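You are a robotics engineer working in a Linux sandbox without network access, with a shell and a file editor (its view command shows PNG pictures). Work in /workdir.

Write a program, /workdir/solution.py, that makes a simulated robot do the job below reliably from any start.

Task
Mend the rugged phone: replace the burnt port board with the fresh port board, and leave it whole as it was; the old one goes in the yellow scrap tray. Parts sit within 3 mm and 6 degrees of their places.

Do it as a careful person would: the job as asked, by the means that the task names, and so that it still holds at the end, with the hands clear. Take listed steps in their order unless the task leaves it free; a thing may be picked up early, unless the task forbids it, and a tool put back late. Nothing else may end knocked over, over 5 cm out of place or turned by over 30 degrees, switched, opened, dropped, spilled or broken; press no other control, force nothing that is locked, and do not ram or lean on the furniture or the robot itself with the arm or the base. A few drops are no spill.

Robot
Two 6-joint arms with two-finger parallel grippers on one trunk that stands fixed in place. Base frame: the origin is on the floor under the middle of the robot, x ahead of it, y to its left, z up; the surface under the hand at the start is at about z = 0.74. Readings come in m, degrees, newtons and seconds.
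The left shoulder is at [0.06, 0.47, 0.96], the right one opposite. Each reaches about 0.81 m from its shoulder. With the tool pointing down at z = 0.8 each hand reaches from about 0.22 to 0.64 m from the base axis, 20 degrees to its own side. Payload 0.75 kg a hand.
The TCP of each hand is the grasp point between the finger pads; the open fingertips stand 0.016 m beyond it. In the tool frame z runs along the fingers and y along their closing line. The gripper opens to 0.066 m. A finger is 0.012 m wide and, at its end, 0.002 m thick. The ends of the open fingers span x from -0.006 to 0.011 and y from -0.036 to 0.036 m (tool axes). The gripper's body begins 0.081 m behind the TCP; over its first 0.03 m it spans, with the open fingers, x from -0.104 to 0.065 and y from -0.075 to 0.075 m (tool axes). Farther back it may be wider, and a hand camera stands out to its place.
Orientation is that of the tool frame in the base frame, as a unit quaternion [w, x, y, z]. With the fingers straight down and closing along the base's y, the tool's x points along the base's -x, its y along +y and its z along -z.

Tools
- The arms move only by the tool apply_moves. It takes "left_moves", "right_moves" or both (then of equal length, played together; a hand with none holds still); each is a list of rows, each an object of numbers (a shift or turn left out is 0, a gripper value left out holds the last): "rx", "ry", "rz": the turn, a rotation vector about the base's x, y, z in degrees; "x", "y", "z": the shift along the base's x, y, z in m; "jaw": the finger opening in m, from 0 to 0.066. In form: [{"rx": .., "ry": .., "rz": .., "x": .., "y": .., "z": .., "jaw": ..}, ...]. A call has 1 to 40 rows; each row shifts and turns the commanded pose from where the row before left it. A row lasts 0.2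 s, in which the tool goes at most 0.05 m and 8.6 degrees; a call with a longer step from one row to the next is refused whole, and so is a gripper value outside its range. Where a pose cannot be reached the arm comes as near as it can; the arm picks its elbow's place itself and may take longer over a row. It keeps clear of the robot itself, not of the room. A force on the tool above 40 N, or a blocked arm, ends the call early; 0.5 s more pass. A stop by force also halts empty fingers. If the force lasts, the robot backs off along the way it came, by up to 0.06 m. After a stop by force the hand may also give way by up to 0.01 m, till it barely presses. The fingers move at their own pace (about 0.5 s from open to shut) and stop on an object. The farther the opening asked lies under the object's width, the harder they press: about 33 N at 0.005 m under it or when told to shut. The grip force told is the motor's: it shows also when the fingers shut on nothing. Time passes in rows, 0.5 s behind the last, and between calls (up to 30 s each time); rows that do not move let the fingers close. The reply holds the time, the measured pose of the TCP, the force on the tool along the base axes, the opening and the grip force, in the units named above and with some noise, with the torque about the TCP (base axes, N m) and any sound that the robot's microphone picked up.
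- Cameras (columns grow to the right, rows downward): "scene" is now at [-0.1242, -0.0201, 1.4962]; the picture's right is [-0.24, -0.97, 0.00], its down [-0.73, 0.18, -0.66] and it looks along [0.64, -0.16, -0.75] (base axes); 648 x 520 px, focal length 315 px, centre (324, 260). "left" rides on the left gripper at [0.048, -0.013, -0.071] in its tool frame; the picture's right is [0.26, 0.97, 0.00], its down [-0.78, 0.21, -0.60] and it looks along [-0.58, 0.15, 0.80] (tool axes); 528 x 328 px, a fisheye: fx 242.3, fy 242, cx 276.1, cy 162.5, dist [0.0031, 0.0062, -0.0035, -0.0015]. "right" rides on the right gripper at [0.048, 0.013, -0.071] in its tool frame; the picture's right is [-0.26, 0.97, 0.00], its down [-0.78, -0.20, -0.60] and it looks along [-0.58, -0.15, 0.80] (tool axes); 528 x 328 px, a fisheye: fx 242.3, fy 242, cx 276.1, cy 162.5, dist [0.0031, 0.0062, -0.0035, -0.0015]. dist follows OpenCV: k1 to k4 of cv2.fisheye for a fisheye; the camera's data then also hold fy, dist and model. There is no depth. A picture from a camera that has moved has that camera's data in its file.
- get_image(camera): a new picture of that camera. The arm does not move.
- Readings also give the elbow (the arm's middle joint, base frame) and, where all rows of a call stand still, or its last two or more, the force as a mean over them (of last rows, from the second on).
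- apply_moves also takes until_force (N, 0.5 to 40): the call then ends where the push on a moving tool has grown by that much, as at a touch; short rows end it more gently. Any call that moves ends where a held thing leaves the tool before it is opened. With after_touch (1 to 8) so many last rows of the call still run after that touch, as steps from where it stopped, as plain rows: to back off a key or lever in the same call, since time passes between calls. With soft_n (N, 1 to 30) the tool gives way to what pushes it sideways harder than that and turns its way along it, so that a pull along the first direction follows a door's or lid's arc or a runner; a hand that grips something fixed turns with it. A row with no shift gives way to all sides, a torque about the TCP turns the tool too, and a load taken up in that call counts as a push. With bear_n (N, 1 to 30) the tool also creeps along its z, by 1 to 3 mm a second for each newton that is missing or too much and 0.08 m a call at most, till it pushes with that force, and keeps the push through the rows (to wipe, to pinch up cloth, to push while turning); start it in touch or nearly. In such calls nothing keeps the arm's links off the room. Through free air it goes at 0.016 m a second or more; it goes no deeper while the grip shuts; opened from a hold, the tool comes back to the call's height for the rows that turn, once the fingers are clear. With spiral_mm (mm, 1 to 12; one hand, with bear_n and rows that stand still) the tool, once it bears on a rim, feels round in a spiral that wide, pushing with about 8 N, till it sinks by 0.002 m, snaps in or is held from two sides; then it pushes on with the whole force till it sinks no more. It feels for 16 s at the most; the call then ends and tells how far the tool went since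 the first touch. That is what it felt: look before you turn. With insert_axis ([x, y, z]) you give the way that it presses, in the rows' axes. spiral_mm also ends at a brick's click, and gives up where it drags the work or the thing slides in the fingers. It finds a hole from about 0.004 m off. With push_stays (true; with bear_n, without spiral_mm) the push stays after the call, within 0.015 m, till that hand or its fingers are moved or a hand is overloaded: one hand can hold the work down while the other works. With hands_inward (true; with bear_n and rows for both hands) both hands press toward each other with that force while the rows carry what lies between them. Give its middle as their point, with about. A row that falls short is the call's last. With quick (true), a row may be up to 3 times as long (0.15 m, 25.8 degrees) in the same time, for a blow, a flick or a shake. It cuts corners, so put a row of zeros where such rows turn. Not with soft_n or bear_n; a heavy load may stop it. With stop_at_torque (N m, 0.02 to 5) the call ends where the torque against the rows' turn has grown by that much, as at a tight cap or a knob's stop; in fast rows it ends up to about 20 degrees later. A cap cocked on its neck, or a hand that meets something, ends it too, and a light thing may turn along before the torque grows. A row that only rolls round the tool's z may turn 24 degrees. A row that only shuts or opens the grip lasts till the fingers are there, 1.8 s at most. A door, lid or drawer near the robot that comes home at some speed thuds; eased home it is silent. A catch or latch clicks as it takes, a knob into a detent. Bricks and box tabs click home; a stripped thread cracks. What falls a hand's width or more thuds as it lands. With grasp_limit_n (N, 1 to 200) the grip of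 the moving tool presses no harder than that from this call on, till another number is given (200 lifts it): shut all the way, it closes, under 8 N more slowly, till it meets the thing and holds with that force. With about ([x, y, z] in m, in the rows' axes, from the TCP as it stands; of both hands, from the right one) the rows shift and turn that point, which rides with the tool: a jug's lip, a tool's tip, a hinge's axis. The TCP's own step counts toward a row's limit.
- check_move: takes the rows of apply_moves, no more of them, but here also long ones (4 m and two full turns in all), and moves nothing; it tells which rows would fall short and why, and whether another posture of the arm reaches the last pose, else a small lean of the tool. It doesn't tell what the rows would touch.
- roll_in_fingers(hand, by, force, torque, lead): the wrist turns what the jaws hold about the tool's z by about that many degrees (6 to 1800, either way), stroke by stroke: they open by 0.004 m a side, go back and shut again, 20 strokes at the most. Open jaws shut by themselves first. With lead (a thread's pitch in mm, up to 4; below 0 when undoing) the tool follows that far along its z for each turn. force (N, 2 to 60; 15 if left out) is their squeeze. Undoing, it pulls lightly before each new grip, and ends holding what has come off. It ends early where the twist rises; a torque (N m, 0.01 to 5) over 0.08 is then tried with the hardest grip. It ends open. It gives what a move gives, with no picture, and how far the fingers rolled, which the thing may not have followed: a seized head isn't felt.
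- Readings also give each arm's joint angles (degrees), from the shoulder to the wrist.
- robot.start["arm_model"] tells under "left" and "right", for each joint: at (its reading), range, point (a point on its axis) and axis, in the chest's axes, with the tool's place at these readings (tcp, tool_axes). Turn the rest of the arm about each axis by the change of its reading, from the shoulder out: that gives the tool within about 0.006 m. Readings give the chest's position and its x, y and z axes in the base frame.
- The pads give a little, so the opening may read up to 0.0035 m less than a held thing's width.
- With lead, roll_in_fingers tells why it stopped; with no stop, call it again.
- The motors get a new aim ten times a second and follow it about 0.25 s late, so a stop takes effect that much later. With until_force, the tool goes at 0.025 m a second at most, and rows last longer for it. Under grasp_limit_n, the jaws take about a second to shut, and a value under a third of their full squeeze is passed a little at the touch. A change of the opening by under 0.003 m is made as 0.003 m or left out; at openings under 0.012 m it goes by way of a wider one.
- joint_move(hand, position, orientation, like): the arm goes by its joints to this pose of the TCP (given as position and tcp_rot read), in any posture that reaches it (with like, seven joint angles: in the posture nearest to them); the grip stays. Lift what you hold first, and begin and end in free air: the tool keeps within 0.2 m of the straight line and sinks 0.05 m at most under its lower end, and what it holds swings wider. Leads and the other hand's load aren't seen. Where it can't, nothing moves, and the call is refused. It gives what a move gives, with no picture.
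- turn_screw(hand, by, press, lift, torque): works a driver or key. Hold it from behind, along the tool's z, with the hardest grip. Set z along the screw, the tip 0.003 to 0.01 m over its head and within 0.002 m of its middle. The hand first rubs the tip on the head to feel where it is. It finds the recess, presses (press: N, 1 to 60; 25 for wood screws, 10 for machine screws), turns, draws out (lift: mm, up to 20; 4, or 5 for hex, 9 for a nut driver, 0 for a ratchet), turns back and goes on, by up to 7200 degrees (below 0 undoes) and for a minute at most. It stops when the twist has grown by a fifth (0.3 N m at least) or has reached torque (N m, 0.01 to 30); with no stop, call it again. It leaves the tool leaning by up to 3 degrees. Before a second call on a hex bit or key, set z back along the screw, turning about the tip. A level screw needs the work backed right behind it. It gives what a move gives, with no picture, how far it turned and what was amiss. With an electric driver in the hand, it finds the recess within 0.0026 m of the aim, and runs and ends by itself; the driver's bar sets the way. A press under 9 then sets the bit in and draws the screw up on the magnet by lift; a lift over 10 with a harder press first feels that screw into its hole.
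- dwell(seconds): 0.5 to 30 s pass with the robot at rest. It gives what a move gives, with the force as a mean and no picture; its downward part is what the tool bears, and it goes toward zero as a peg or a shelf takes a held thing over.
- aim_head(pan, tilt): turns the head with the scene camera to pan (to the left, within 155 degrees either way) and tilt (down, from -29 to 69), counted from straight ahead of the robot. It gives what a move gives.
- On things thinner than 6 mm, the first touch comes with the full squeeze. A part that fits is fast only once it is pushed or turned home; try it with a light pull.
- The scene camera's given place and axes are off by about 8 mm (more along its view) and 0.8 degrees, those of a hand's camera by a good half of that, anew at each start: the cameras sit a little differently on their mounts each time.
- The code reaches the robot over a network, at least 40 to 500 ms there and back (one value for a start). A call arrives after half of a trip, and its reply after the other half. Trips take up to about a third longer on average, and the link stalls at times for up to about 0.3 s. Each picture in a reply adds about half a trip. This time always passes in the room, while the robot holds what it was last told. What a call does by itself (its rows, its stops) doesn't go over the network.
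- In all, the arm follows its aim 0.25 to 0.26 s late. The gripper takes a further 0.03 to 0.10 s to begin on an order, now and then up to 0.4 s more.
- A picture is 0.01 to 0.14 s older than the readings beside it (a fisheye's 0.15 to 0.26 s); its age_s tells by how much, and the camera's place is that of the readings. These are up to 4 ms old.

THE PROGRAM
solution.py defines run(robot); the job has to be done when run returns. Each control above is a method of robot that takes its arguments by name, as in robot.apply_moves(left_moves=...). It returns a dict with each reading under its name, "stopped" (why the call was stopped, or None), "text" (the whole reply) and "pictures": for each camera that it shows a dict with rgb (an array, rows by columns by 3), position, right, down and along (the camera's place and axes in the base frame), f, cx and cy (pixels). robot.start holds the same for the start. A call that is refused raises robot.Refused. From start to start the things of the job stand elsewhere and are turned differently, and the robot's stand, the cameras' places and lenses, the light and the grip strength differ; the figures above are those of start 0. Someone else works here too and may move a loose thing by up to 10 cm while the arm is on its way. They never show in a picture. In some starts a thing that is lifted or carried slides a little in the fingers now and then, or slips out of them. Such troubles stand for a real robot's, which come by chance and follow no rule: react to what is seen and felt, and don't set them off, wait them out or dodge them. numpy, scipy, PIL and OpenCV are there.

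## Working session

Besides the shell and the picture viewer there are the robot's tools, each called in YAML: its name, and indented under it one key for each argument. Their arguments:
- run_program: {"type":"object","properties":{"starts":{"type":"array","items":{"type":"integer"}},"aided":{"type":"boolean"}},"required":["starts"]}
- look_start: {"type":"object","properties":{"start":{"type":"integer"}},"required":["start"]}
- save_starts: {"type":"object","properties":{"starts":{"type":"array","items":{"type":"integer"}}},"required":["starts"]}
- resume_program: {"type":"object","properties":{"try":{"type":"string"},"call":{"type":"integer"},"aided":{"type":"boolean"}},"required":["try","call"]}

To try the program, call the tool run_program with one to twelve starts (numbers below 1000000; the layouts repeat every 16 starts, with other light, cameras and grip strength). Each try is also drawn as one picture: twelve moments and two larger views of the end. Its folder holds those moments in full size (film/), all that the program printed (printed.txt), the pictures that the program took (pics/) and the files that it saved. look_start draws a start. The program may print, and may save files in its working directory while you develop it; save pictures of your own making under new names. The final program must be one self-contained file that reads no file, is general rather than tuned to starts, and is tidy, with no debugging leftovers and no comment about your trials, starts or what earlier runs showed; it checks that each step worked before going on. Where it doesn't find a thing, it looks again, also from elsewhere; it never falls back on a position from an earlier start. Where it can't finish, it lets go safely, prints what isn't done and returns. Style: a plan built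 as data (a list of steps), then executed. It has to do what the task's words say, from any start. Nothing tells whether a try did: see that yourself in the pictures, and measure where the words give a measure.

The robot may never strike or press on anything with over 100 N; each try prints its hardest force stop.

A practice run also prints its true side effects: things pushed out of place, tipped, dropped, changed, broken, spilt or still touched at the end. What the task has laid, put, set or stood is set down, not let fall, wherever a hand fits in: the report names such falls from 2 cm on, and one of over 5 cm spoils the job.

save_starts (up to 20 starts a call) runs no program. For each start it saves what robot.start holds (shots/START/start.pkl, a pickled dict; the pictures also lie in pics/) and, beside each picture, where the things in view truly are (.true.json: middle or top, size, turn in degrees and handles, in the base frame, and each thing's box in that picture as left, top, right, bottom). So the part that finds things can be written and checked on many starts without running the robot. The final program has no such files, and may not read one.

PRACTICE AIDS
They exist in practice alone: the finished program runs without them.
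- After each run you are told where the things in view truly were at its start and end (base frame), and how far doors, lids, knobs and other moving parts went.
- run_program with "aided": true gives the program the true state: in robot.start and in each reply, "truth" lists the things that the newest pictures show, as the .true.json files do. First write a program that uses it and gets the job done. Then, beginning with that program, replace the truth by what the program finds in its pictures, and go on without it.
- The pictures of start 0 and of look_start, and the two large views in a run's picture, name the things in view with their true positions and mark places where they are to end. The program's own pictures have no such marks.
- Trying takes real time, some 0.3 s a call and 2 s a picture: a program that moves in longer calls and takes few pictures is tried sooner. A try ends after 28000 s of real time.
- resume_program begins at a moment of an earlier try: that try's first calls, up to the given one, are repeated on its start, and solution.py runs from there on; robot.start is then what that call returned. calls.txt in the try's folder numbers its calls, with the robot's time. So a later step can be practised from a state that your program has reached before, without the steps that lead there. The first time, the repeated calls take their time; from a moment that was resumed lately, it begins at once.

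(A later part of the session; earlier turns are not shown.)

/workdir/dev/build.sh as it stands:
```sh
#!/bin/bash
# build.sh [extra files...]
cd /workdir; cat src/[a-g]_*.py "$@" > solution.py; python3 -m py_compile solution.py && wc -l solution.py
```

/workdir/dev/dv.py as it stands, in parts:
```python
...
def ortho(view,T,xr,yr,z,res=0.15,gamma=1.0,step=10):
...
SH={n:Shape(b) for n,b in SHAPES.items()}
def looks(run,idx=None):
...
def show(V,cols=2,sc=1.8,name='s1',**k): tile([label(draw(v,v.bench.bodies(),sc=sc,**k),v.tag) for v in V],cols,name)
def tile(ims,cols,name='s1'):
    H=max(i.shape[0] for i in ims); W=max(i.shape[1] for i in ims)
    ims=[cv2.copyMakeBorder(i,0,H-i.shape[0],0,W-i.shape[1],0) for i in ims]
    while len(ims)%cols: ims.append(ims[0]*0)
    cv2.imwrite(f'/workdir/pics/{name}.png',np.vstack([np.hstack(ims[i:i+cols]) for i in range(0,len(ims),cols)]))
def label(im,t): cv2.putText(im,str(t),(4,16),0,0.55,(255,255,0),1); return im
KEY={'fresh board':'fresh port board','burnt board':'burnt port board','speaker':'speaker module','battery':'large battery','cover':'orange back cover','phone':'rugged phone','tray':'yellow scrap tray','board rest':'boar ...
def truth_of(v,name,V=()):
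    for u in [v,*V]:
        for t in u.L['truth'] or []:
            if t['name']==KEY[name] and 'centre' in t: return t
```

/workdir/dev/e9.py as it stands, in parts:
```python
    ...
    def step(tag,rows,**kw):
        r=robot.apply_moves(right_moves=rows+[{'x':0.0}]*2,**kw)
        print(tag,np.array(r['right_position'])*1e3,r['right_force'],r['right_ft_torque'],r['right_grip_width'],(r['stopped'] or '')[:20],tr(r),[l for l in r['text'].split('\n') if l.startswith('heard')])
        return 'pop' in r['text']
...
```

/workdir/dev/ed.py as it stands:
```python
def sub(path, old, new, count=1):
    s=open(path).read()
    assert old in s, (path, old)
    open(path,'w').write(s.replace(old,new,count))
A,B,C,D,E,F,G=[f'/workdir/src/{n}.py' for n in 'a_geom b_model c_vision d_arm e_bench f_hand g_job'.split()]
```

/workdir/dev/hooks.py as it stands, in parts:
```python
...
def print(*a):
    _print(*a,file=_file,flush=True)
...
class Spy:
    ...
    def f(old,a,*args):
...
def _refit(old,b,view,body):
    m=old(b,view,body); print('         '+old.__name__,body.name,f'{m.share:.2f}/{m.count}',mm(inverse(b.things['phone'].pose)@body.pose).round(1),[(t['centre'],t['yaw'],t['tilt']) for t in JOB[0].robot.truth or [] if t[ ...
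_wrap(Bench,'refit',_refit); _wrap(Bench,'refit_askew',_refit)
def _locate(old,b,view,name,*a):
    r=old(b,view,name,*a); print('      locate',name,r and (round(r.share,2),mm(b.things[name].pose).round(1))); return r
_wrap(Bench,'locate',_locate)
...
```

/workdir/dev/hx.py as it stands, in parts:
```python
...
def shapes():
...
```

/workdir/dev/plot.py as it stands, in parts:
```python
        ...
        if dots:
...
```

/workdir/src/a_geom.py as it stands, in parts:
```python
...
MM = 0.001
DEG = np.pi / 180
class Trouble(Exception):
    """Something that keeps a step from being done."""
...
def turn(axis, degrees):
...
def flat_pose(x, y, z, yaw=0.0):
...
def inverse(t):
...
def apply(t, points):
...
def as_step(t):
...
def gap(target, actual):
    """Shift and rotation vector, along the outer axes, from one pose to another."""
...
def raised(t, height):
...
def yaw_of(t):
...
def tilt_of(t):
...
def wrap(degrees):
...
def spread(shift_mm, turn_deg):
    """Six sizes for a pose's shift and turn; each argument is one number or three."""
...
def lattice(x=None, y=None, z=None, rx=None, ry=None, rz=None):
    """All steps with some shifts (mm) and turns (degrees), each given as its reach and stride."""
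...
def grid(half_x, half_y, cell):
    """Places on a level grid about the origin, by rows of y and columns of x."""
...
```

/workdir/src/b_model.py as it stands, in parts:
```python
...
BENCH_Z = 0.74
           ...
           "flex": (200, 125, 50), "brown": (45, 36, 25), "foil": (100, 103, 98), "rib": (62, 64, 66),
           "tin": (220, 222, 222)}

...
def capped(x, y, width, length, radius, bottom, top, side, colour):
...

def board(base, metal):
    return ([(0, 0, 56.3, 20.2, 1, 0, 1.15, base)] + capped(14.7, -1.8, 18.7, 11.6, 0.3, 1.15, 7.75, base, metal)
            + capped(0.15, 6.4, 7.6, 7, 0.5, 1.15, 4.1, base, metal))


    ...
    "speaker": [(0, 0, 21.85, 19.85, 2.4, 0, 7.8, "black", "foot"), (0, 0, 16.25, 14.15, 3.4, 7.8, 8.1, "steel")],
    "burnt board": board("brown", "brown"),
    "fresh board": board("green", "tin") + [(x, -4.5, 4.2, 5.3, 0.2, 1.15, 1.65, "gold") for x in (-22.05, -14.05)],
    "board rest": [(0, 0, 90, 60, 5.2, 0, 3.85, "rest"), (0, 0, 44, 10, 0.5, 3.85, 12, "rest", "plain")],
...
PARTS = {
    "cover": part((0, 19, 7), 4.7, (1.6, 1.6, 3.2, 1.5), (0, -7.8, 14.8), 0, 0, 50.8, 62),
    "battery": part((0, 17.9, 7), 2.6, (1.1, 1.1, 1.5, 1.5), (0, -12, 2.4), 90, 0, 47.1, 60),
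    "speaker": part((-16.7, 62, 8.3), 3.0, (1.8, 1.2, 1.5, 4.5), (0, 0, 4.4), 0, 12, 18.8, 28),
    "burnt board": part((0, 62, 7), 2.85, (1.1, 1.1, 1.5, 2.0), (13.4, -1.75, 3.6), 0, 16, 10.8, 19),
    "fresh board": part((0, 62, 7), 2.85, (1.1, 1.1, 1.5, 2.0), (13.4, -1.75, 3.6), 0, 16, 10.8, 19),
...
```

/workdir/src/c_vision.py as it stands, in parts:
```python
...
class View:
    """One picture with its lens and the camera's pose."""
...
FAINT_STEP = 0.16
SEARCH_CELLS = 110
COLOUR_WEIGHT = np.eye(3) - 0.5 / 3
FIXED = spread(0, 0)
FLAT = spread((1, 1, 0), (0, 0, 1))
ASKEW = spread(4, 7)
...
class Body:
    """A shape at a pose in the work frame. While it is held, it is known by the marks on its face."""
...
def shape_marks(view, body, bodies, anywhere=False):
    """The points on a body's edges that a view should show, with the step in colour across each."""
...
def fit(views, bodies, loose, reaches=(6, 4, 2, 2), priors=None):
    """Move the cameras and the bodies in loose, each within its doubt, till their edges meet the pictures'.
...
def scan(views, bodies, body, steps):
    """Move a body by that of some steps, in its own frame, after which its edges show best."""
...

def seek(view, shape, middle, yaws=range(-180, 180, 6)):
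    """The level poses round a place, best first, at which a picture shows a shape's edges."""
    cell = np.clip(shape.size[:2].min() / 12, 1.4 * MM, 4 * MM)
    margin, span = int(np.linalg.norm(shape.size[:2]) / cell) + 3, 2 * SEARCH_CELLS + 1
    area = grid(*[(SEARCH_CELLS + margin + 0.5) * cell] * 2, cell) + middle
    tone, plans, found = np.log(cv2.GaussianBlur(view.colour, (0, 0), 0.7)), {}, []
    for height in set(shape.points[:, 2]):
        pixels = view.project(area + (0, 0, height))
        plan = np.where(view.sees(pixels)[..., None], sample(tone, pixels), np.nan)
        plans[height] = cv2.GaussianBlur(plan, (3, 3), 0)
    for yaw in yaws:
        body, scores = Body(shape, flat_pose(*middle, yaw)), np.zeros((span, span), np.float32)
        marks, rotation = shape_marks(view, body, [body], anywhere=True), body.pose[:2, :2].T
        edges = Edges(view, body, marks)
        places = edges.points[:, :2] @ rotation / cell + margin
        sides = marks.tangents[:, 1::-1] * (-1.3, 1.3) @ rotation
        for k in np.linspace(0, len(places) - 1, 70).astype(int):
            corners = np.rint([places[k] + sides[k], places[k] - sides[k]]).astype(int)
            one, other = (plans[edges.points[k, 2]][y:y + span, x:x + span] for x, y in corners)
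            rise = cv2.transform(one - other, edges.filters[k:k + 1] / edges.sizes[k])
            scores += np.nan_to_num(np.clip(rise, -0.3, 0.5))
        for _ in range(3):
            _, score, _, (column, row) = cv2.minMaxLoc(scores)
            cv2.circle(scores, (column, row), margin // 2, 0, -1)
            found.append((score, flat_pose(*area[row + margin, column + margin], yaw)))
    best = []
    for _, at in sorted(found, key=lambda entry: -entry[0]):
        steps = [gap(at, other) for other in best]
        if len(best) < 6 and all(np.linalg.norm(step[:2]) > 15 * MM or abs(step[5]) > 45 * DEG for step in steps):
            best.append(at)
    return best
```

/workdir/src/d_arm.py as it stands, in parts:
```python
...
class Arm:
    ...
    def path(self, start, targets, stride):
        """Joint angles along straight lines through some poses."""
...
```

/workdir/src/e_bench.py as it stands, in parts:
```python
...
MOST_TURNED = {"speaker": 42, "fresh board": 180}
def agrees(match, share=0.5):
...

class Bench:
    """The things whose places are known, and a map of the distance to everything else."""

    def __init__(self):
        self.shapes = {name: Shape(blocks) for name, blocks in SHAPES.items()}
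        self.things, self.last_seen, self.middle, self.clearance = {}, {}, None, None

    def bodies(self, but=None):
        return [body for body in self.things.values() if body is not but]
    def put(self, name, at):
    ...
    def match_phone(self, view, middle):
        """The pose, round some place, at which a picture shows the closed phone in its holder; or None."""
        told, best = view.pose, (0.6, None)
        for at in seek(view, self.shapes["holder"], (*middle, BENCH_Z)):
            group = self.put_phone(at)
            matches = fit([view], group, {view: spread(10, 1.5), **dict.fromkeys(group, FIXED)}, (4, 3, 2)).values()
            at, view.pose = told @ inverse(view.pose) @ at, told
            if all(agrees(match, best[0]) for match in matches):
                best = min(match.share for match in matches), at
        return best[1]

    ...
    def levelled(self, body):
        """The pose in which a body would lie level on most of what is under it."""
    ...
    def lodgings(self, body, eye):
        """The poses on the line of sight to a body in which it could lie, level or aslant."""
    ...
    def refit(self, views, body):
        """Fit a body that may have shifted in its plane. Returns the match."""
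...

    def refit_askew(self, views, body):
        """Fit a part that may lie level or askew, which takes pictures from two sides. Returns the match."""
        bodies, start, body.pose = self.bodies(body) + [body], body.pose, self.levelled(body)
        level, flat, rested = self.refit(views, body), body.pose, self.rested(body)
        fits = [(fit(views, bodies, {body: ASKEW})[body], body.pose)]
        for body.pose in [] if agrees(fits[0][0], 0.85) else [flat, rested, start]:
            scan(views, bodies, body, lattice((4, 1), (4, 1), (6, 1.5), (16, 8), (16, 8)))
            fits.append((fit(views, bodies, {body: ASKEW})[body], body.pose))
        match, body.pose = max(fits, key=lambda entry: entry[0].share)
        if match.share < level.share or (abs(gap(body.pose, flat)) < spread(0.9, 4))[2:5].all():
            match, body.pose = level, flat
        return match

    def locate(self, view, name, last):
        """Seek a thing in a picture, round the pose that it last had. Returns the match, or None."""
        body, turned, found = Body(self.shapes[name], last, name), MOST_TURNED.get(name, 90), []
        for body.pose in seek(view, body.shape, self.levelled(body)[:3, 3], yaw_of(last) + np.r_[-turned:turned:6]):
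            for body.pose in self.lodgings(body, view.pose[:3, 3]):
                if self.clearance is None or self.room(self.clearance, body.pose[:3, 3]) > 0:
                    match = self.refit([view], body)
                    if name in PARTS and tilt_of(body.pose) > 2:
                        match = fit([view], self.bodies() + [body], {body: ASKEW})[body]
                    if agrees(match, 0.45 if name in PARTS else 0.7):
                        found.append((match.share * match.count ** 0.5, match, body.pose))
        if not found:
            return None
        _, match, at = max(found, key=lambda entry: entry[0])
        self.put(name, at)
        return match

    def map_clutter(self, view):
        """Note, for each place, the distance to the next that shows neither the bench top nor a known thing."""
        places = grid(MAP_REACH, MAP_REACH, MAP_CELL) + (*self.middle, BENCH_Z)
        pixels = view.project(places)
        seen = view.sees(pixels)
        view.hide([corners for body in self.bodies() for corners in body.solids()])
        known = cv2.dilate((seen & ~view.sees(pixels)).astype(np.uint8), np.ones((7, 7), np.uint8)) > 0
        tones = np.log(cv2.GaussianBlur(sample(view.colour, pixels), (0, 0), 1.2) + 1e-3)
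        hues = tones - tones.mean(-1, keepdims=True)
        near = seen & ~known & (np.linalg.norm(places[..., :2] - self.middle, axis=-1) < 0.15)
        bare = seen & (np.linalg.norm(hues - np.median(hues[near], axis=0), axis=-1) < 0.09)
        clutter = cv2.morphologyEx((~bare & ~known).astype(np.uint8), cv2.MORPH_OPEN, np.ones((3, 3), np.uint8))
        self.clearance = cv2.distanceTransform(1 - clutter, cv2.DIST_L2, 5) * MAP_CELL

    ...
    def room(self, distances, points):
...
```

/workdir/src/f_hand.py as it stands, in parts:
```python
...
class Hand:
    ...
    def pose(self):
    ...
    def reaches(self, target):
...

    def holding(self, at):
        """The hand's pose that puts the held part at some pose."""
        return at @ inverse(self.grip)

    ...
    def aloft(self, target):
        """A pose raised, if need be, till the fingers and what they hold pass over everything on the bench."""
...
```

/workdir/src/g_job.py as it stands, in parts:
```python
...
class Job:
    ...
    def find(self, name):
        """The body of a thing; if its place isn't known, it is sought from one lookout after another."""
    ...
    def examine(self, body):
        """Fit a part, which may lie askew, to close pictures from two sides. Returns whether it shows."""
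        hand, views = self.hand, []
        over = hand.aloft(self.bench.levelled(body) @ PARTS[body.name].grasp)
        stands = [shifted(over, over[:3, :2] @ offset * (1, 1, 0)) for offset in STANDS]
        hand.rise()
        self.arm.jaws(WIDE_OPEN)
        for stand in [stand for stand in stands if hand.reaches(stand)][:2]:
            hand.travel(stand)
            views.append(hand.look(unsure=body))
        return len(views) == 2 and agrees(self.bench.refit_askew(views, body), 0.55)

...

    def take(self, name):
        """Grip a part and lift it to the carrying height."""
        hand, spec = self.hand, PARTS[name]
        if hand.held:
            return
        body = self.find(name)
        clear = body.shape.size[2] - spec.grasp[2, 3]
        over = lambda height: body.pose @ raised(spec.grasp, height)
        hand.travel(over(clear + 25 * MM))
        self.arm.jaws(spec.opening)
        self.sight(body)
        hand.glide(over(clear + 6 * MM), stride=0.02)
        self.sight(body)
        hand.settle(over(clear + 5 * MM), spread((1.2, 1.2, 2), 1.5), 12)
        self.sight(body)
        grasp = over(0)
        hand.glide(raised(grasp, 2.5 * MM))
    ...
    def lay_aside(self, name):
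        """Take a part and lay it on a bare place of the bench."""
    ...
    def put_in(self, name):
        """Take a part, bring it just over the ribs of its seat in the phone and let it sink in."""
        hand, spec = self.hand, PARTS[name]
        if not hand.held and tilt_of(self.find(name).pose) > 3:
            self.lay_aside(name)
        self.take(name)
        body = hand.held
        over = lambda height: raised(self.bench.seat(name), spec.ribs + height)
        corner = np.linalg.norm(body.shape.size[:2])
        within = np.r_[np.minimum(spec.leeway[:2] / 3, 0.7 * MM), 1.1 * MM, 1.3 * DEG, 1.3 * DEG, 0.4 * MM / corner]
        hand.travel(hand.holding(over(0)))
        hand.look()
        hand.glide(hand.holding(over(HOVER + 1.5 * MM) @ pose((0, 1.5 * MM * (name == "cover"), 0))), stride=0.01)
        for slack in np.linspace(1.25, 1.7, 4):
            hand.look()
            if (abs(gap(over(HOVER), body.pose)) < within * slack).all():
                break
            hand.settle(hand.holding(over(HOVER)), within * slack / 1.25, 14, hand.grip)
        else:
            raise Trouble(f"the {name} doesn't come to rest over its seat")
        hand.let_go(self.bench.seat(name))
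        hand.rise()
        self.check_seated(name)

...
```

View /workdir/pics/s1.png

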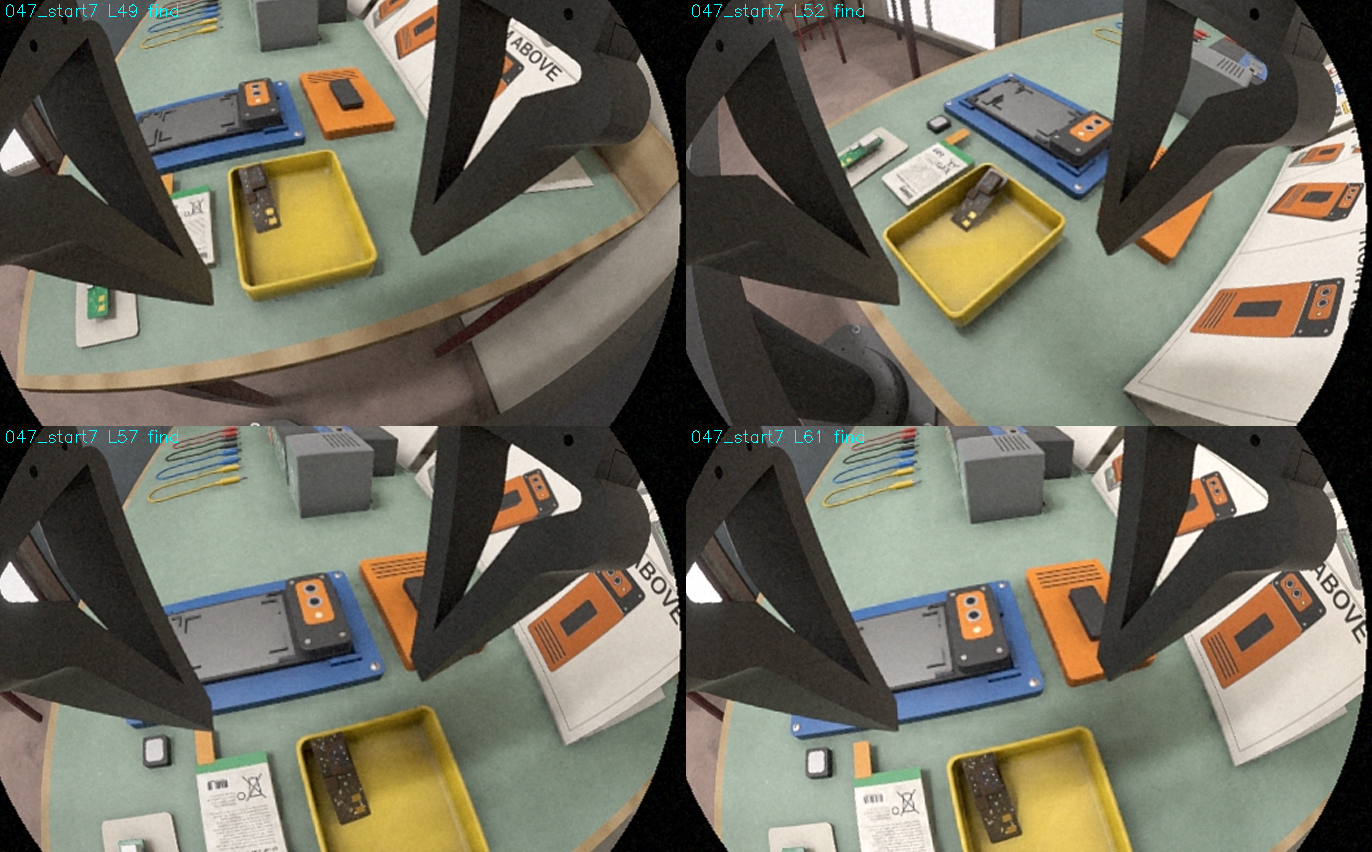

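```bash
cd /workdir && cat > dev/t_cand.py <<'EOF'
import sys; sys.path.insert(0,'dev')
from dv import *
run,name=sys.argv[1:3]
for v in looks(run,[int(x) for x in sys.argv[3:]]):
    b=v.bench; last=v.L['last_seen'][name]; body=Body(b.shapes[name],last,name); turned=MOST_TURNED.get(name,90); ph=inverse(b.things['phone'].pose)
    mm=lambda t:(as_step(ph@t)/spread(1,1)).round(0)
    print(v.tag,'last',mm(last),'level',mm(b.levelled(body)))
    for body.pose in seek(v,body.shape,b.levelled(body)[:3,3],yaw_of(last)+np.r_[-turned:turned:6]):
        print(' cand',mm(body.pose))
        for body.pose in b.lodgings(body,v.pose[:3,3]):
            p=mm(body.pose); m=b.refit([v],body)
            if tilt_of(body.pose)>2: m=fit([v],b.bodies()+[body],{body:ASKEW})[body]
            if m.share>0.35: print('    ',p,'->',mm(body.pose),round(m.share,2),m.count)
EOF
python3 dev/t_cand.py 047_start7 "burnt board" 49 52 | head -50
```

```text
047_start7 L49 find last [-152.  -69.   36.    1.   -0.   -1.] level [-152.  -69.   -6.    0.    0.   -1.]
 cand [-88. -81.  -6.   0.   0. -91.]
 cand [-254.   10.   -6.    0.   -0.   71.]
     [-253.   11.  -10.    0.   -0.   71.] -> [-256.    7.  -10.    0.   -0.   72.] 0.43 88
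 cand [-18. -54.  -6.   0.   0. -79.]
     [-40. -54.   7.   0.   0. -79.] -> [-33. -52.   7.   0.   0. -79.] 0.6 48
 cand [-88. -54.  -6.   0.   0. -91.]
     [-109.  -54.   15.    0.    0.  -91.] -> [-110.  -55.   15.    0.    0.  -90.] 0.47 88
 cand [ -52. -146.   -6.    0.    0.  -85.]
     [ -59. -144.    1.   32.  -35.  -80.] -> [ -57. -143.    3.   34.  -33.  -85.] 0.39 87
 cand [-262.  -17.   -6.    0.    0.  -91.]
     [-262.  -16.  -10.    0.    0.  -91.] -> [-261.  -15.  -10.    0.    0.  -90.] 0.48 75
047_start7 L52 find last [-152.  -69.   36.    1.   -0.   -1.] level [-152.  -69.   -6.    0.    0.   -1.]
 cand [-119.  -17.   -6.    0.    0.   17.]
     [-117.  -14.  -10.    0.    0.   17.] -> [-118.  -22.  -10.    0.    0.   12.] 1.0 3
 cand [-171.  -22.   -6.    0.    0.   -1.]
     [-170.  -19.  -10.    0.    0.   -1.] -> [-176.  -21.  -10.    0.    0.    1.] 0.56 9
     [-177.  -38.   15.    0.    0.   -1.] -> [-173.  -39.   15.    0.    0.   -0.] 0.39 103
 cand [-154.  -23.   -6.    0.    0.   -1.]
 cand [-21. -47.  -6.   0.   0. -85.]
     [-42. -60.  14.  37. -40. -79.] -> [-36. -57.  19.  37. -43. -83.] 0.47 89
 cand [-52. -74.  -6.   0.   0. -91.]
     [-57. -77.   0.   0.   0. -91.] -> [-56. -76.   0.   0.   0. -90.] 0.48 105
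     [-57. -77.   0.   6.  -6. -90.] -> [-56. -76.   0.   5.  -6. -90.] 0.49 96
 cand [-24. -40.  -6.   0.  -0.  83.]
     [-40. -51.   7.   0.  -0.  83.] -> [-34. -52.   7.   0.  -0.  93.] 0.7 67
```

```bash
cd /workdir && python3 - <<'EOF'
import sys; sys.path.insert(0,'dev')
from dv import *
ims=[]
for r in ['047_start6','047_start8','046_start2','046_start5','036_start33','036_start40']:
    V=looks(r); v=[v for v in V if v.L['held']=='burnt board'][0]
    v=V[v.i-3]; T=v.L['things']['burnt board'][0]
    ims.append(ortho(v,T,(-32,32),(-14,14),1.2,res=0.12,gamma=0.7))
tile(ims,2)
EOF
```

```text
(no output)
```

View /workdir/pics/s1.png

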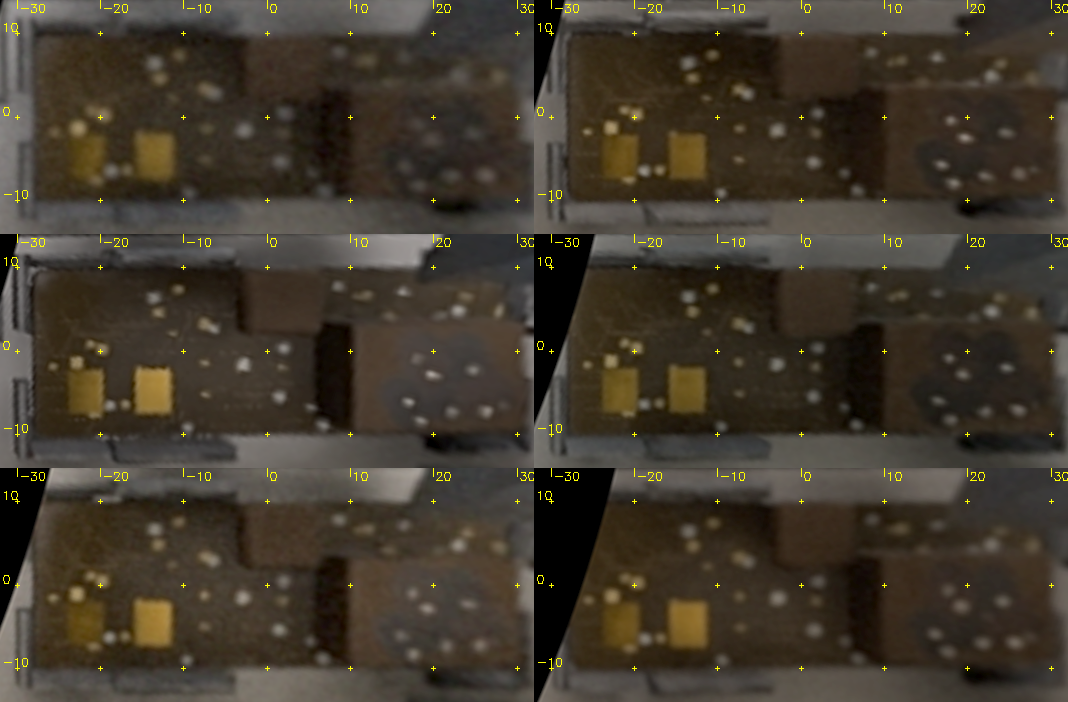

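```bash
cd /workdir && python3 - <<'EOF'
exec(open('dev/ed.py').read())
sub(B,'''def board(base, metal):
    return ([(0, 0, 56.3, 20.2, 1, 0, 1.15, base)] + capped(14.7, -1.8, 18.7, 11.6, 0.3, 1.15, 7.75, base, metal)
            + capped(0.15, 6.4, 7.6, 7, 0.5, 1.15, 4.1, base, metal))
''','''def board(base, metal, pads):
    return ([(0, 0, 56.3, 20.2, 1, 0, 1.15, base)] + capped(14.7, -1.8, 18.7, 11.6, 0.3, 1.15, 7.75, base, metal)
            + capped(0.15, 6.4, 7.6, 7, 0.5, 1.15, 4.1, base, metal)
            + [(x, -4.5, 4.2, 5.3, 0.2, 1.15, 1.65, pads) for x in (-22.05, -14.05)])
''')
sub(B,'board("brown", "brown"),','board("brown", "brown", "brass"),')
sub(B,'''board("green", "tin") + [(x, -4.5, 4.2, 5.3, 0.2, 1.15, 1.65, "gold") for x in (-22.05, -14.05)],''','''board("green", "tin", "gold"),''')
sub(B,'"tin": (220, 222, 222)}','"tin": (220, 222, 222), "brass": (125, 95, 30)}')
s=open(E).read()
a=s.index("    def refit_askew"); b=s.index("    def map_clutter")
s=s[:a]+'''    def refit_askew(self, views, body):
        """Fit a part that may lie level or askew, which takes pictures from two sides. Returns how well it shows."""
        bodies, start, body.pose = self.bodies(body) + [body], body.pose, self.levelled(body)
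        level, flat, rested = showing(views, body, self.refit(views, body)), body.pose, self.rested(body)
        loosely = lambda: (showing(views, body, fit(views, bodies, {body: ASKEW})[body]), body.pose)
        fits = [loosely()]
        for body.pose in [] if fits[0][0] > 0.85 else [flat, rested, start]:
            scan(views, bodies, body, lattice((4, 1), (4, 1), (6, 1.5), (16, 8), (16, 8)))
            fits.append(loosely())
        share, body.pose = max(fits, key=lambda entry: entry[0])
        if share < level or (abs(gap(body.pose, flat)) < spread(0.9, 4))[2:5].all():
            share, body.pose = level, flat
        return share

    def locate(self, view, name, last):
        """Seek a thing in a picture, round the pose that it last had. Returns whether it seems to show."""
        body, turned, found = Body(self.shapes[name], last, name), MOST_TURNED.get(name, 90), []
        for body.pose in seek(view, body.shape, self.levelled(body)[:3, 3], yaw_of(last) + np.r_[-turned:turned:6]):
            for body.pose in self.lodgings(body, view.pose[:3, 3]):
                if self.clearance is None or self.room(self.clearance, body.pose[:3, 3]) > 0:
                    match = self.refit([view], body)
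                    if name in PARTS and tilt_of(body.pose) > 2:
                        match = fit([view], self.bodies() + [body], {body: ASKEW})[body]
                    share = showing([view], body, match)
                    if share > (0.4 if name in PARTS else 0.65):
                        found.append((share * match.count ** 0.5, body.pose))
        if found:
            self.put(name, max(found, key=lambda entry: entry[0])[1])
        return bool(found)

'''+s[b:]
open(E,'w').write(s)
sub(E,'''class Bench:''','''def showing(views, body, match):
    """The share of a body's edges that agree, counting those too that other things would hide or wash out."""
    bare = sum(len(shape_marks(view, body, [body]).points) for view in views)
    return match.share * match.count / max(match.count, bare, 12)


class Bench:''')
sub(G,"agrees(self.bench.refit_askew(views, body), 0.55)","self.bench.refit_askew(views, body) > 0.5")
EOF
cat > dev/t_loc.py <<'EOF'
import sys; sys.path.insert(0,'dev')
from dv import *
from multiprocessing import Pool
def err(v,name,at,V):
    tr=truth_of(v,name,V[v.i:v.i+3]); ph=[t for u in V for t in u.L['truth'] or [] if t['name']=='rugged phone'][0]
    if not tr: return None
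    c=np.vstack(SH[name].solids); c=(c.max(0)+c.min(0))/2
    local=inverse(v.bench.things['phone'].pose)@at
    d=(apply(local,c)+(*ph['centre'][:2],0.75)-tr['centre'])/MM
    return np.r_[d,wrap(yaw_of(local)-tr['yaw']+180),tilt_of(at)-tr['tilt']].round(0),tr['tilt']
def replay(run):
    V=looks(run); out=[]
    for name in PARTS:
      lastgood=None
      for v in V:
        if name in v.L['things']:
            if v.L['tag']!='examine': lastgood=v.L['things'][name][0]
            continue
        if v.L['tag']!='find' or lastgood is None: continue
        last=v.L['last_seen'].get(name)
        if last is None: continue
        if len(last)==2: last=flat_pose(*last,BENCH_Z,yaw_of(lastgood))
        tr=truth_of(v,name,V[v.i:v.i+1])
        if not tr: continue
        ok=v.bench.locate(v,name,last); e=ok and err(v,name,v.bench.things[name].pose,V)
        good=bool(e) and (abs(e[0])<(5,5,6,8,12)).all()
        out.append((good,f"{v.tag} {name} {e and e[0]} tilt {tr['tilt']}"))
    return out
def exam(run):
    V=looks(run); out=[]
    for u,v in zip(V,V[1:]):
        if u.L['tag']==v.L['tag']=='examine' and not (out and out[-1][0]==u.i):
            L=open(f'runs/{run}/log.txt').read().split(f' L{v.i} examine')[1]; name=L.split('refit_askew ')[1].split(' 0.')[0].split(' 1.')[0]
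            b=v.bench; body=b.things[name]; share=b.refit_askew([u,v],body); e=err(v,name,body.pose,V)
            out.append((v.i,name,share,e,run))
    return out
if __name__=='__main__':
    runs=sorted(f[5:-10] for p in sys.argv[2:] for f in glob.glob(f'runs/{p}*/looks.pkl'))
    with Pool(2) as P: R=sum(P.map(replay if sys.argv[1]=='loc' else exam,runs),[])
    if sys.argv[1]=='loc':
        print(sum(g for g,_ in R),'of',len(R)); [print(t) for g,t in R if not g]
    else:
        for n in PARTS:
            good=[r for r in R if r[1]==n and r[3] and (abs(r[3][0])<(2.5,2.5,2.5,5,4.5)).all()]
            print(n,len(good),np.sort([r[2] for r in good])[:5].round(2))
            for r in R:
                if r[1]==n and not any(r is g for g in good): print('    ',r[4],r[0],round(r[2],2),r[3])
EOF
export OMP_NUM_THREADS=1; time python3 dev/t_loc.py loc 046 047 2>&1 | head -30; time python3 dev/t_loc.py exam 046 047 036 | head -40
```

```text
40 of 49
046_start5 L62 find burnt board [ 89.  -3.  23. -92.  54.] tilt 0
046_start5 L65 find burnt board [-42. 131.   9.  31.   0.] tilt 0
046_start5 L66 find burnt board [ 98.  98.  13. -91.   0.] tilt 0
046_start5 L67 find burnt board [ 1.  6. 21. -2.  0.] tilt 0
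047_start11 L48 find speaker [-17.  12.  -2.  -7. -90.] tilt 90
047_start11 L51 find speaker False tilt 90
047_start7 L49 find burnt board False tilt 22
047_start7 L52 find burnt board [ 80. -11.   4. -87.  40.] tilt 22
047_start7 L57 find burnt board [  3.  -1. -10.  -3. -22.] tilt 22
cover 23 [0.69 0.86 0.86 0.91 0.92]
battery 17 [0.73 0.78 0.78 0.81 0.82]
speaker 16 [0.63 0.66 0.66 0.66 0.66]
     047_start11 50 0.26 (array([-115.,   56.,   -3.,  -21.,  -76.]), 90)
     047_start11 53 0.33 (array([ -19., -108.,    4.,   -8.,  -85.]), 90)
     047_start8 33 0.16 (array([22.,  3.,  0., -1.,  0.]), 0)
burnt board 3 [0.75 0.78 0.97]
     046_start5 64 0.4 (array([ 9.,  5., 28., -2.,  2.]), 0)
     047_start7 51 0.12 (array([ 19.,  -6.,   1., -89.,  -8.]), 22)
     047_start7 54 0.38 (array([ 99., -10.,  14.,  84., -22.]), 22)
     047_start7 59 0.33 (array([ 98.,  -7.,  16.,  85., -19.]), 22)
     047_start7 63 0.33 (array([115.,  -2.,  12., 173., -13.]), 22)
fresh board 22 [0.75 0.75 0.76 0.79 0.79]
     047_start10 3 0.9 (array([-2., -3., -0.,  1.,  0.]), 0)
real	1m11.348s
user	2m12.060s
sys	0m1.491s

real	1m29.441s
user	2m46.118s
sys	0m6.339s
```

```bash
cd /workdir && python3 - <<'EOF'
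exec(open('dev/ed.py').read())
sub(C,'''def seek(view, shape, middle, yaws=range(-180, 180, 6)):
    """The level poses round a place, best first, at which a picture shows a shape's edges."""
''','''def seek(view, shape, likely, turned=180):
    """The level poses, best first, at which a picture shows a shape's edges. Those near a likely one count more."""
''')
sub(C,'''    area = grid(*[(SEARCH_CELLS + margin + 0.5) * cell] * 2, cell) + middle
''','''    area = grid(*[(SEARCH_CELLS + margin + 0.5) * cell] * 2, cell) + likely[:3, 3]
    ways = np.linalg.norm(area - likely[:3, 3], axis=-1)[margin:-margin, margin:-margin]
''')
sub(C,'''    for yaw in yaws:
        body, scores = Body(shape, flat_pose(*middle, yaw)), np.zeros((span, span), np.float32)
''','''    for yaw in range(-turned, turned, 6):
        body = Body(shape, likely @ flat_pose(0, 0, 0, yaw))
        scores = -np.float32(ways / (8 * cell * WAYK) + abs(yaw) / turned * YAWK)
''')
sub(C,"cv2.circle(scores, (column, row), margin // 2, 0, -1)","cv2.circle(scores, (column, row), margin // 2, -99, -1)")
sub(C,"found.append((score, flat_pose(*area[row + margin, column + margin], yaw)))","found.append((score, pose(area[row + margin, column + margin], body.pose[:3, :3])))")
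sub(C,"SEARCH_CELLS = 110\n","SEARCH_CELLS = 110\nWAYK,YAWK=2,4\n")
sub(E,"seek(view, body.shape, self.levelled(body)[:3, 3], yaw_of(last) + np.r_[-turned:turned:6])","seek(view, body.shape, self.levelled(body), MOST_TURNED.get(name, 90))")
sub(E,"body, turned, found = Body(self.shapes[name], last, name), MOST_TURNED.get(name, 90), []","body, found = Body(self.shapes[name], last, name), []")
sub(E,'seek(view, self.shapes["holder"], (*middle, BENCH_Z))','seek(view, self.shapes["holder"], flat_pose(*middle, BENCH_Z))')
sub('/workdir/dev/t_cand.py',"b.levelled(body)[:3,3],yaw_of(last)+np.r_[-turned:turned:6])","b.levelled(body),turned)")
EOF
export OMP_NUM_THREADS=1; python3 dev/t_loc.py loc 046 047 2>&1 | head -30;python3 dev/t_cand.py 047_start7 "burnt board" 49 52 57 | head -50
```

```text
40 of 49
046_start5 L65 find burnt board [-42. 131.   9.  31.   0.] tilt 0
046_start5 L66 find burnt board [ 98.  98.  13. -91.   0.] tilt 0
046_start5 L67 find burnt board [ 1.  6. 21. -2.  0.] tilt 0
047_start11 L48 find speaker [-17.  12.  -2.  -7. -90.] tilt 90
047_start11 L51 find speaker [ 27.  -0.   1.  -9. -90.] tilt 90
047_start7 L49 find burnt board [ -4.   8.  11.  -6. -22.] tilt 22
047_start7 L52 find burnt board False tilt 22
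047_start7 L57 find burnt board [107.  -1.  14.  -6. -22.] tilt 22
047_start7 L61 find burnt board [151.  -5.  14.  86. -18.] tilt 22
047_start7 L49 find last [-152.  -69.   36.    1.   -0.   -1.] level [-152.  -69.   -6.    0.    0.   -1.]
 cand [-88. -81.  -6.   0.   0. -91.]
 cand [-108.  -35.   -6.    0.    0.   -1.]
     [-109.  -35.   -6.    0.    0.   -1.] -> [-112.  -46.   -6.    0.    0.    6.] 0.42 81
     [-127.  -37.   15.    0.    0.   -1.] -> [-130.  -39.   15.    0.    0.    0.] 0.45 102
 cand [-164.  -34.   -6.    0.    0.   -1.]
 cand [-142.  -35.   -6.    0.    0.   -1.]
 cand [-88. -54.  -6.   0.   0. -91.]
     [-109.  -54.   15.    0.    0.  -91.] -> [-110.  -57.   15.    0.    0.  -90.] 0.38 104
 cand [-255.    6.   -6.    0.   -0.   71.]
     [-255.    7.  -10.    0.   -0.   71.] -> [-256.    7.  -10.    0.   -0.   72.] 0.41 104
047_start7 L52 find last [-152.  -69.   36.    1.   -0.   -1.] level [-152.  -69.   -6.    0.    0.   -1.]
 cand [-171.  -22.   -6.    0.    0.   -1.]
     [-170.  -19.  -10.    0.    0.   -1.] -> [-176.  -21.  -10.    0.    0.    1.] 0.56 9
 cand [-118.  -17.   -6.    0.    0.   17.]
     [-116.  -14.  -10.    0.    0.   17.] -> [-119.  -23.  -10.    0.    0.   14.] 1.0 4
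 cand [-154.  -23.   -6.    0.    0.   -1.]
 cand [-187.  -21.   -6.    0.    0.   -7.]
     [-186.  -18.  -10.    0.    0.   -7.] -> [-177.  -21.  -10.    0.    0.   -4.] 0.38 13
 cand [-112.  -32.   -6.    0.    0.  -31.]
 cand [-136.  -23.   -6.    0.    0.   23.]
047_start7 L57 find last [-28. -39.  -2. -11.  11.  85.] level [-28. -39.  19.   0.  -0.  86.]
 cand [-40. -51.  18.   0.  -0.  92.]
     [-37. -51.  12.   0.  -0.  92.] -> [-35. -52.  12.   0.  -0.  91.] 0.58 79
 cand [-41. -32.  19.   0.  -0.  92.]
     [-32. -33.   7.   0.  -0.  92.] -> [-31. -35.   7.   0.  -0.  94.] 0.38 74
     [-39. -32.  14. -37. -12.  89.] -> [-35. -34.  16. -37. -15.  83.] 0.4 101
 cand [-41. -14.  19.   0.  -0.  92.]
 cand [-45. -66.  18.   0.  -0.  74.]
     [-40. -68.   7.   0.  -0.  74.] -> [-31. -66.   7.   0.  -0.  84.] 0.44 75
 cand [-23. -48.  18.   0.   0.   2.]
     [-20. -48.  19.   0.   0.   2.] -> [-19. -48.  18.   0.   0.  -0.] 0.41 106
 cand [-21. -71.  18.   0.  -0. 170.]
     [-18. -72.  19.   0.  -0. 170.] -> [-19. -69.  18.   0.  -0. 176.] 0.45 87
```

```bash
cd /workdir && python3 - <<'EOF'
exec(open('dev/ed.py').read())
sub(C,"if len(best) < 6 and all(np.linalg.norm(step[:2]) > 15 * MM or","if len(best) < 10 and all(np.linalg.norm(step[:2]) > 6 * cell or")
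sub(C,"cv2.circle(scores, (column, row), margin // 2, -99, -1)","cv2.circle(scores, (column, row), 6, -99, -1)")
sub(C,"for _ in range(3):\n            _, score","for _ in range(5):\n            _, score")
EOF
export OMP_NUM_THREADS=1; python3 dev/t_loc.py loc 046 047 2>&1 | head -30;python3 dev/t_cand.py 047_start7 "burnt board" 49  | head -50
```

```text
39 of 49
046_start1 L8 find cover [-1. 11.  0. -0. -0.] tilt 5
046_start5 L65 find burnt board [-42. 131.   9.  31.   0.] tilt 0
046_start5 L66 find burnt board [ 98.  98.  13. -91.   0.] tilt 0
046_start5 L67 find burnt board [ 1.  6. 21. -2.  0.] tilt 0
047_start11 L48 find speaker [-16.  11.  -1.  -7. -74.] tilt 90
047_start11 L51 find speaker [ 27.  -0.   1.  -9. -90.] tilt 90
047_start7 L49 find burnt board [ -4.   8.  11.  -6. -22.] tilt 22
047_start7 L52 find burnt board False tilt 22
047_start7 L57 find burnt board [87. -2. 13. 71. 19.] tilt 22
047_start7 L61 find burnt board [86. -4. 16. 74. 15.] tilt 22
047_start7 L49 find last [-152.  -69.   36.    1.   -0.   -1.] level [-152.  -69.   -6.    0.    0.   -1.]
 cand [-88. -81.  -6.   0.   0. -91.]
 cand [-108.  -35.   -6.    0.    0.   -1.]
     [-109.  -35.   -6.    0.    0.   -1.] -> [-112.  -46.   -6.    0.    0.    6.] 0.42 81
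     [-127.  -37.   15.    0.    0.   -1.] -> [-130.  -39.   15.    0.    0.    0.] 0.45 102
 cand [-164.  -34.   -6.    0.    0.   -1.]
 cand [-118.  -35.   -6.    0.    0.   -1.]
 cand [-142.  -35.   -6.    0.    0.   -1.]
 cand [-177.  -35.   -6.    0.    0.    5.]
 cand [-88. -91.  -6.   0.   0. -91.]
 cand [-88. -54.  -6.   0.   0. -91.]
     [-109.  -54.   15.    0.    0.  -91.] -> [-110.  -57.   15.    0.    0.  -90.] 0.38 104
 cand [-255.    6.   -6.    0.   -0.   71.]
     [-255.    7.  -10.    0.   -0.   71.] -> [-256.    7.  -10.    0.   -0.   72.] 0.41 104
 cand [-126.  -28.   -6.    0.    0.   11.]
     [-143.  -31.   15.    0.    0.   11.] -> [-138.  -39.   15.    0.    0.    4.] 0.4 102
```

```bash
cd /workdir && python3 - <<'EOF'
exec(open('dev/ed.py').read())
sub(C,"if len(best) < 10 and all(np.linalg.norm(step[:2]) > 6 * cell or","if len(best) < 6 and all(np.linalg.norm(step[:2]) > 15 * MM or")
sub(C,"cv2.circle(scores, (column, row), 6, -99, -1)","cv2.circle(scores, (column, row), margin // 2, -99, -1)")
sub(C,"for _ in range(5):\n            _, score","for _ in range(3):\n            _, score")
sub(C,"WAYK,YAWK=2,4\n","")
sub(C,"scores = -np.float32(ways / (8 * cell * WAYK) + abs(yaw) / turned * YAWK)","scores = -np.float32(ways / (16 * cell) + 4 * abs(yaw) / turned)")
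sub(G,'''    def take(self, name):''','''    def grasp_on(self, body):
        """The hand's pose on a part: the usual one or, where that is out of reach, one pitched about the pads."""
        for pitch in (0, 10, -10, 20, -20, 30, -30):
            grasp = raised(PARTS[body.name].grasp @ pose(rotation=turn("y", pitch)), abs(pitch) * DEG * 4 * MM)
            if all(self.hand.reaches(body.pose @ raised(grasp, height)) for height in (0, 40 * MM)):
                return grasp
        raise Trouble(f"the {body.name} lies out of reach")

    def take(self, name):''')
sub(G,'''        clear = body.shape.size[2] - spec.grasp[2, 3]
        over = lambda height: body.pose @ raised(spec.grasp, height)
''','''        on_part = self.grasp_on(body)
        clear = body.shape.size[2] - on_part[2, 3]
        over = lambda height: body.pose @ raised(on_part, height)
''')
sub(G,'''        if not hand.held and tilt_of(self.find(name).pose) > 3:
            self.lay_aside(name)
        self.take(name)
''','''        askew = tilt_of(self.find(name).pose) > 3
        self.take(name)
        if askew or tilt_of(spec.grasp @ hand.grip) > 6:
            self.lay_aside(name)
            self.take(name)
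''')
sub('/workdir/dev/hooks.py',"def _locate(old,b,view,name,*a):\n    r=old(b,view,name,*a); print('      locate',name,r and (round(r.share,2),mm(b.things[name].pose).round(1)))","def _locate(old,b,view,name,*a):\n    r=old(b,view,name,*a); print('      locate',name,r and mm(b.things[name].pose).round(1))")
sub('/workdir/dev/hooks.py',"body.name,f'{m.share:.2f}/{m.count}',mm(","body.name,f'{m.share:.2f}/{m.count}' if isinstance(m,Match) else f'{m:.2f}/0',mm(")
EOF
dev/build.sh dev/hooks.py dev/drops.py; python3 - <<'EOF'
import sys; sys.path.insert(0,'/workdir/dev')
from dv import *
# the phone is still found in all saved scene pictures
import os
bad=0; n=0
for f in sorted(glob.glob('/workdir/shots/*/start.pkl')):
    S=pickle.load(open(f,'rb')); v=View(S['pictures']['scene']); at=Bench().match_phone(v,(0.5,-0.1)); n+=1
    if at is None: bad+=1; print(f)
print(n,bad)
EOF
```

```text
1610 solution.py
16 0
```

```bash
cd /workdir && python3 - <<'EOF'
exec(open('dev/ed.py').read())
s=open(G).read()
a=s.index("    def grasp_on"); b=s.index("    def take(")
s=s[:a]+s[b:]
open(G,'w').write(s)
sub(F,'''    def holding(self''','''    def grasp_on(self, name, at):
        """The hand's pose on a part at some pose: the usual one, or one pitched to bring it in reach; or None."""
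        for pitch in (0, 10, -10, 20, -20, 30, -30):
            grasp = raised(PARTS[name].grasp @ pose(rotation=turn("y", pitch)), abs(pitch) * DEG * 4 * MM)
            if all(self.reaches(at @ raised(grasp, height)) for height in (0, 45 * MM)):
                return grasp
        return None

    def holding(self''')
sub(G,'''        on_part = self.grasp_on(body)
''','''        on_part = hand.grasp_on(name, body.pose)
        if on_part is None:
            raise Trouble(f"the {name} lies out of reach")
''')
sub(G,'''        hand, views = self.hand, []
        over = hand.aloft(self.bench.levelled(body) @ PARTS[body.name].grasp)
''','''        hand, level, views = self.hand, self.bench.levelled(body), []
        on_part = hand.grasp_on(body.name, level)
        if on_part is None:
            return False
        over = hand.aloft(level @ on_part)
''')
EOF
dev/build.sh dev/hooks.py dev/drops.py
```

```text
1615 solution.py
```

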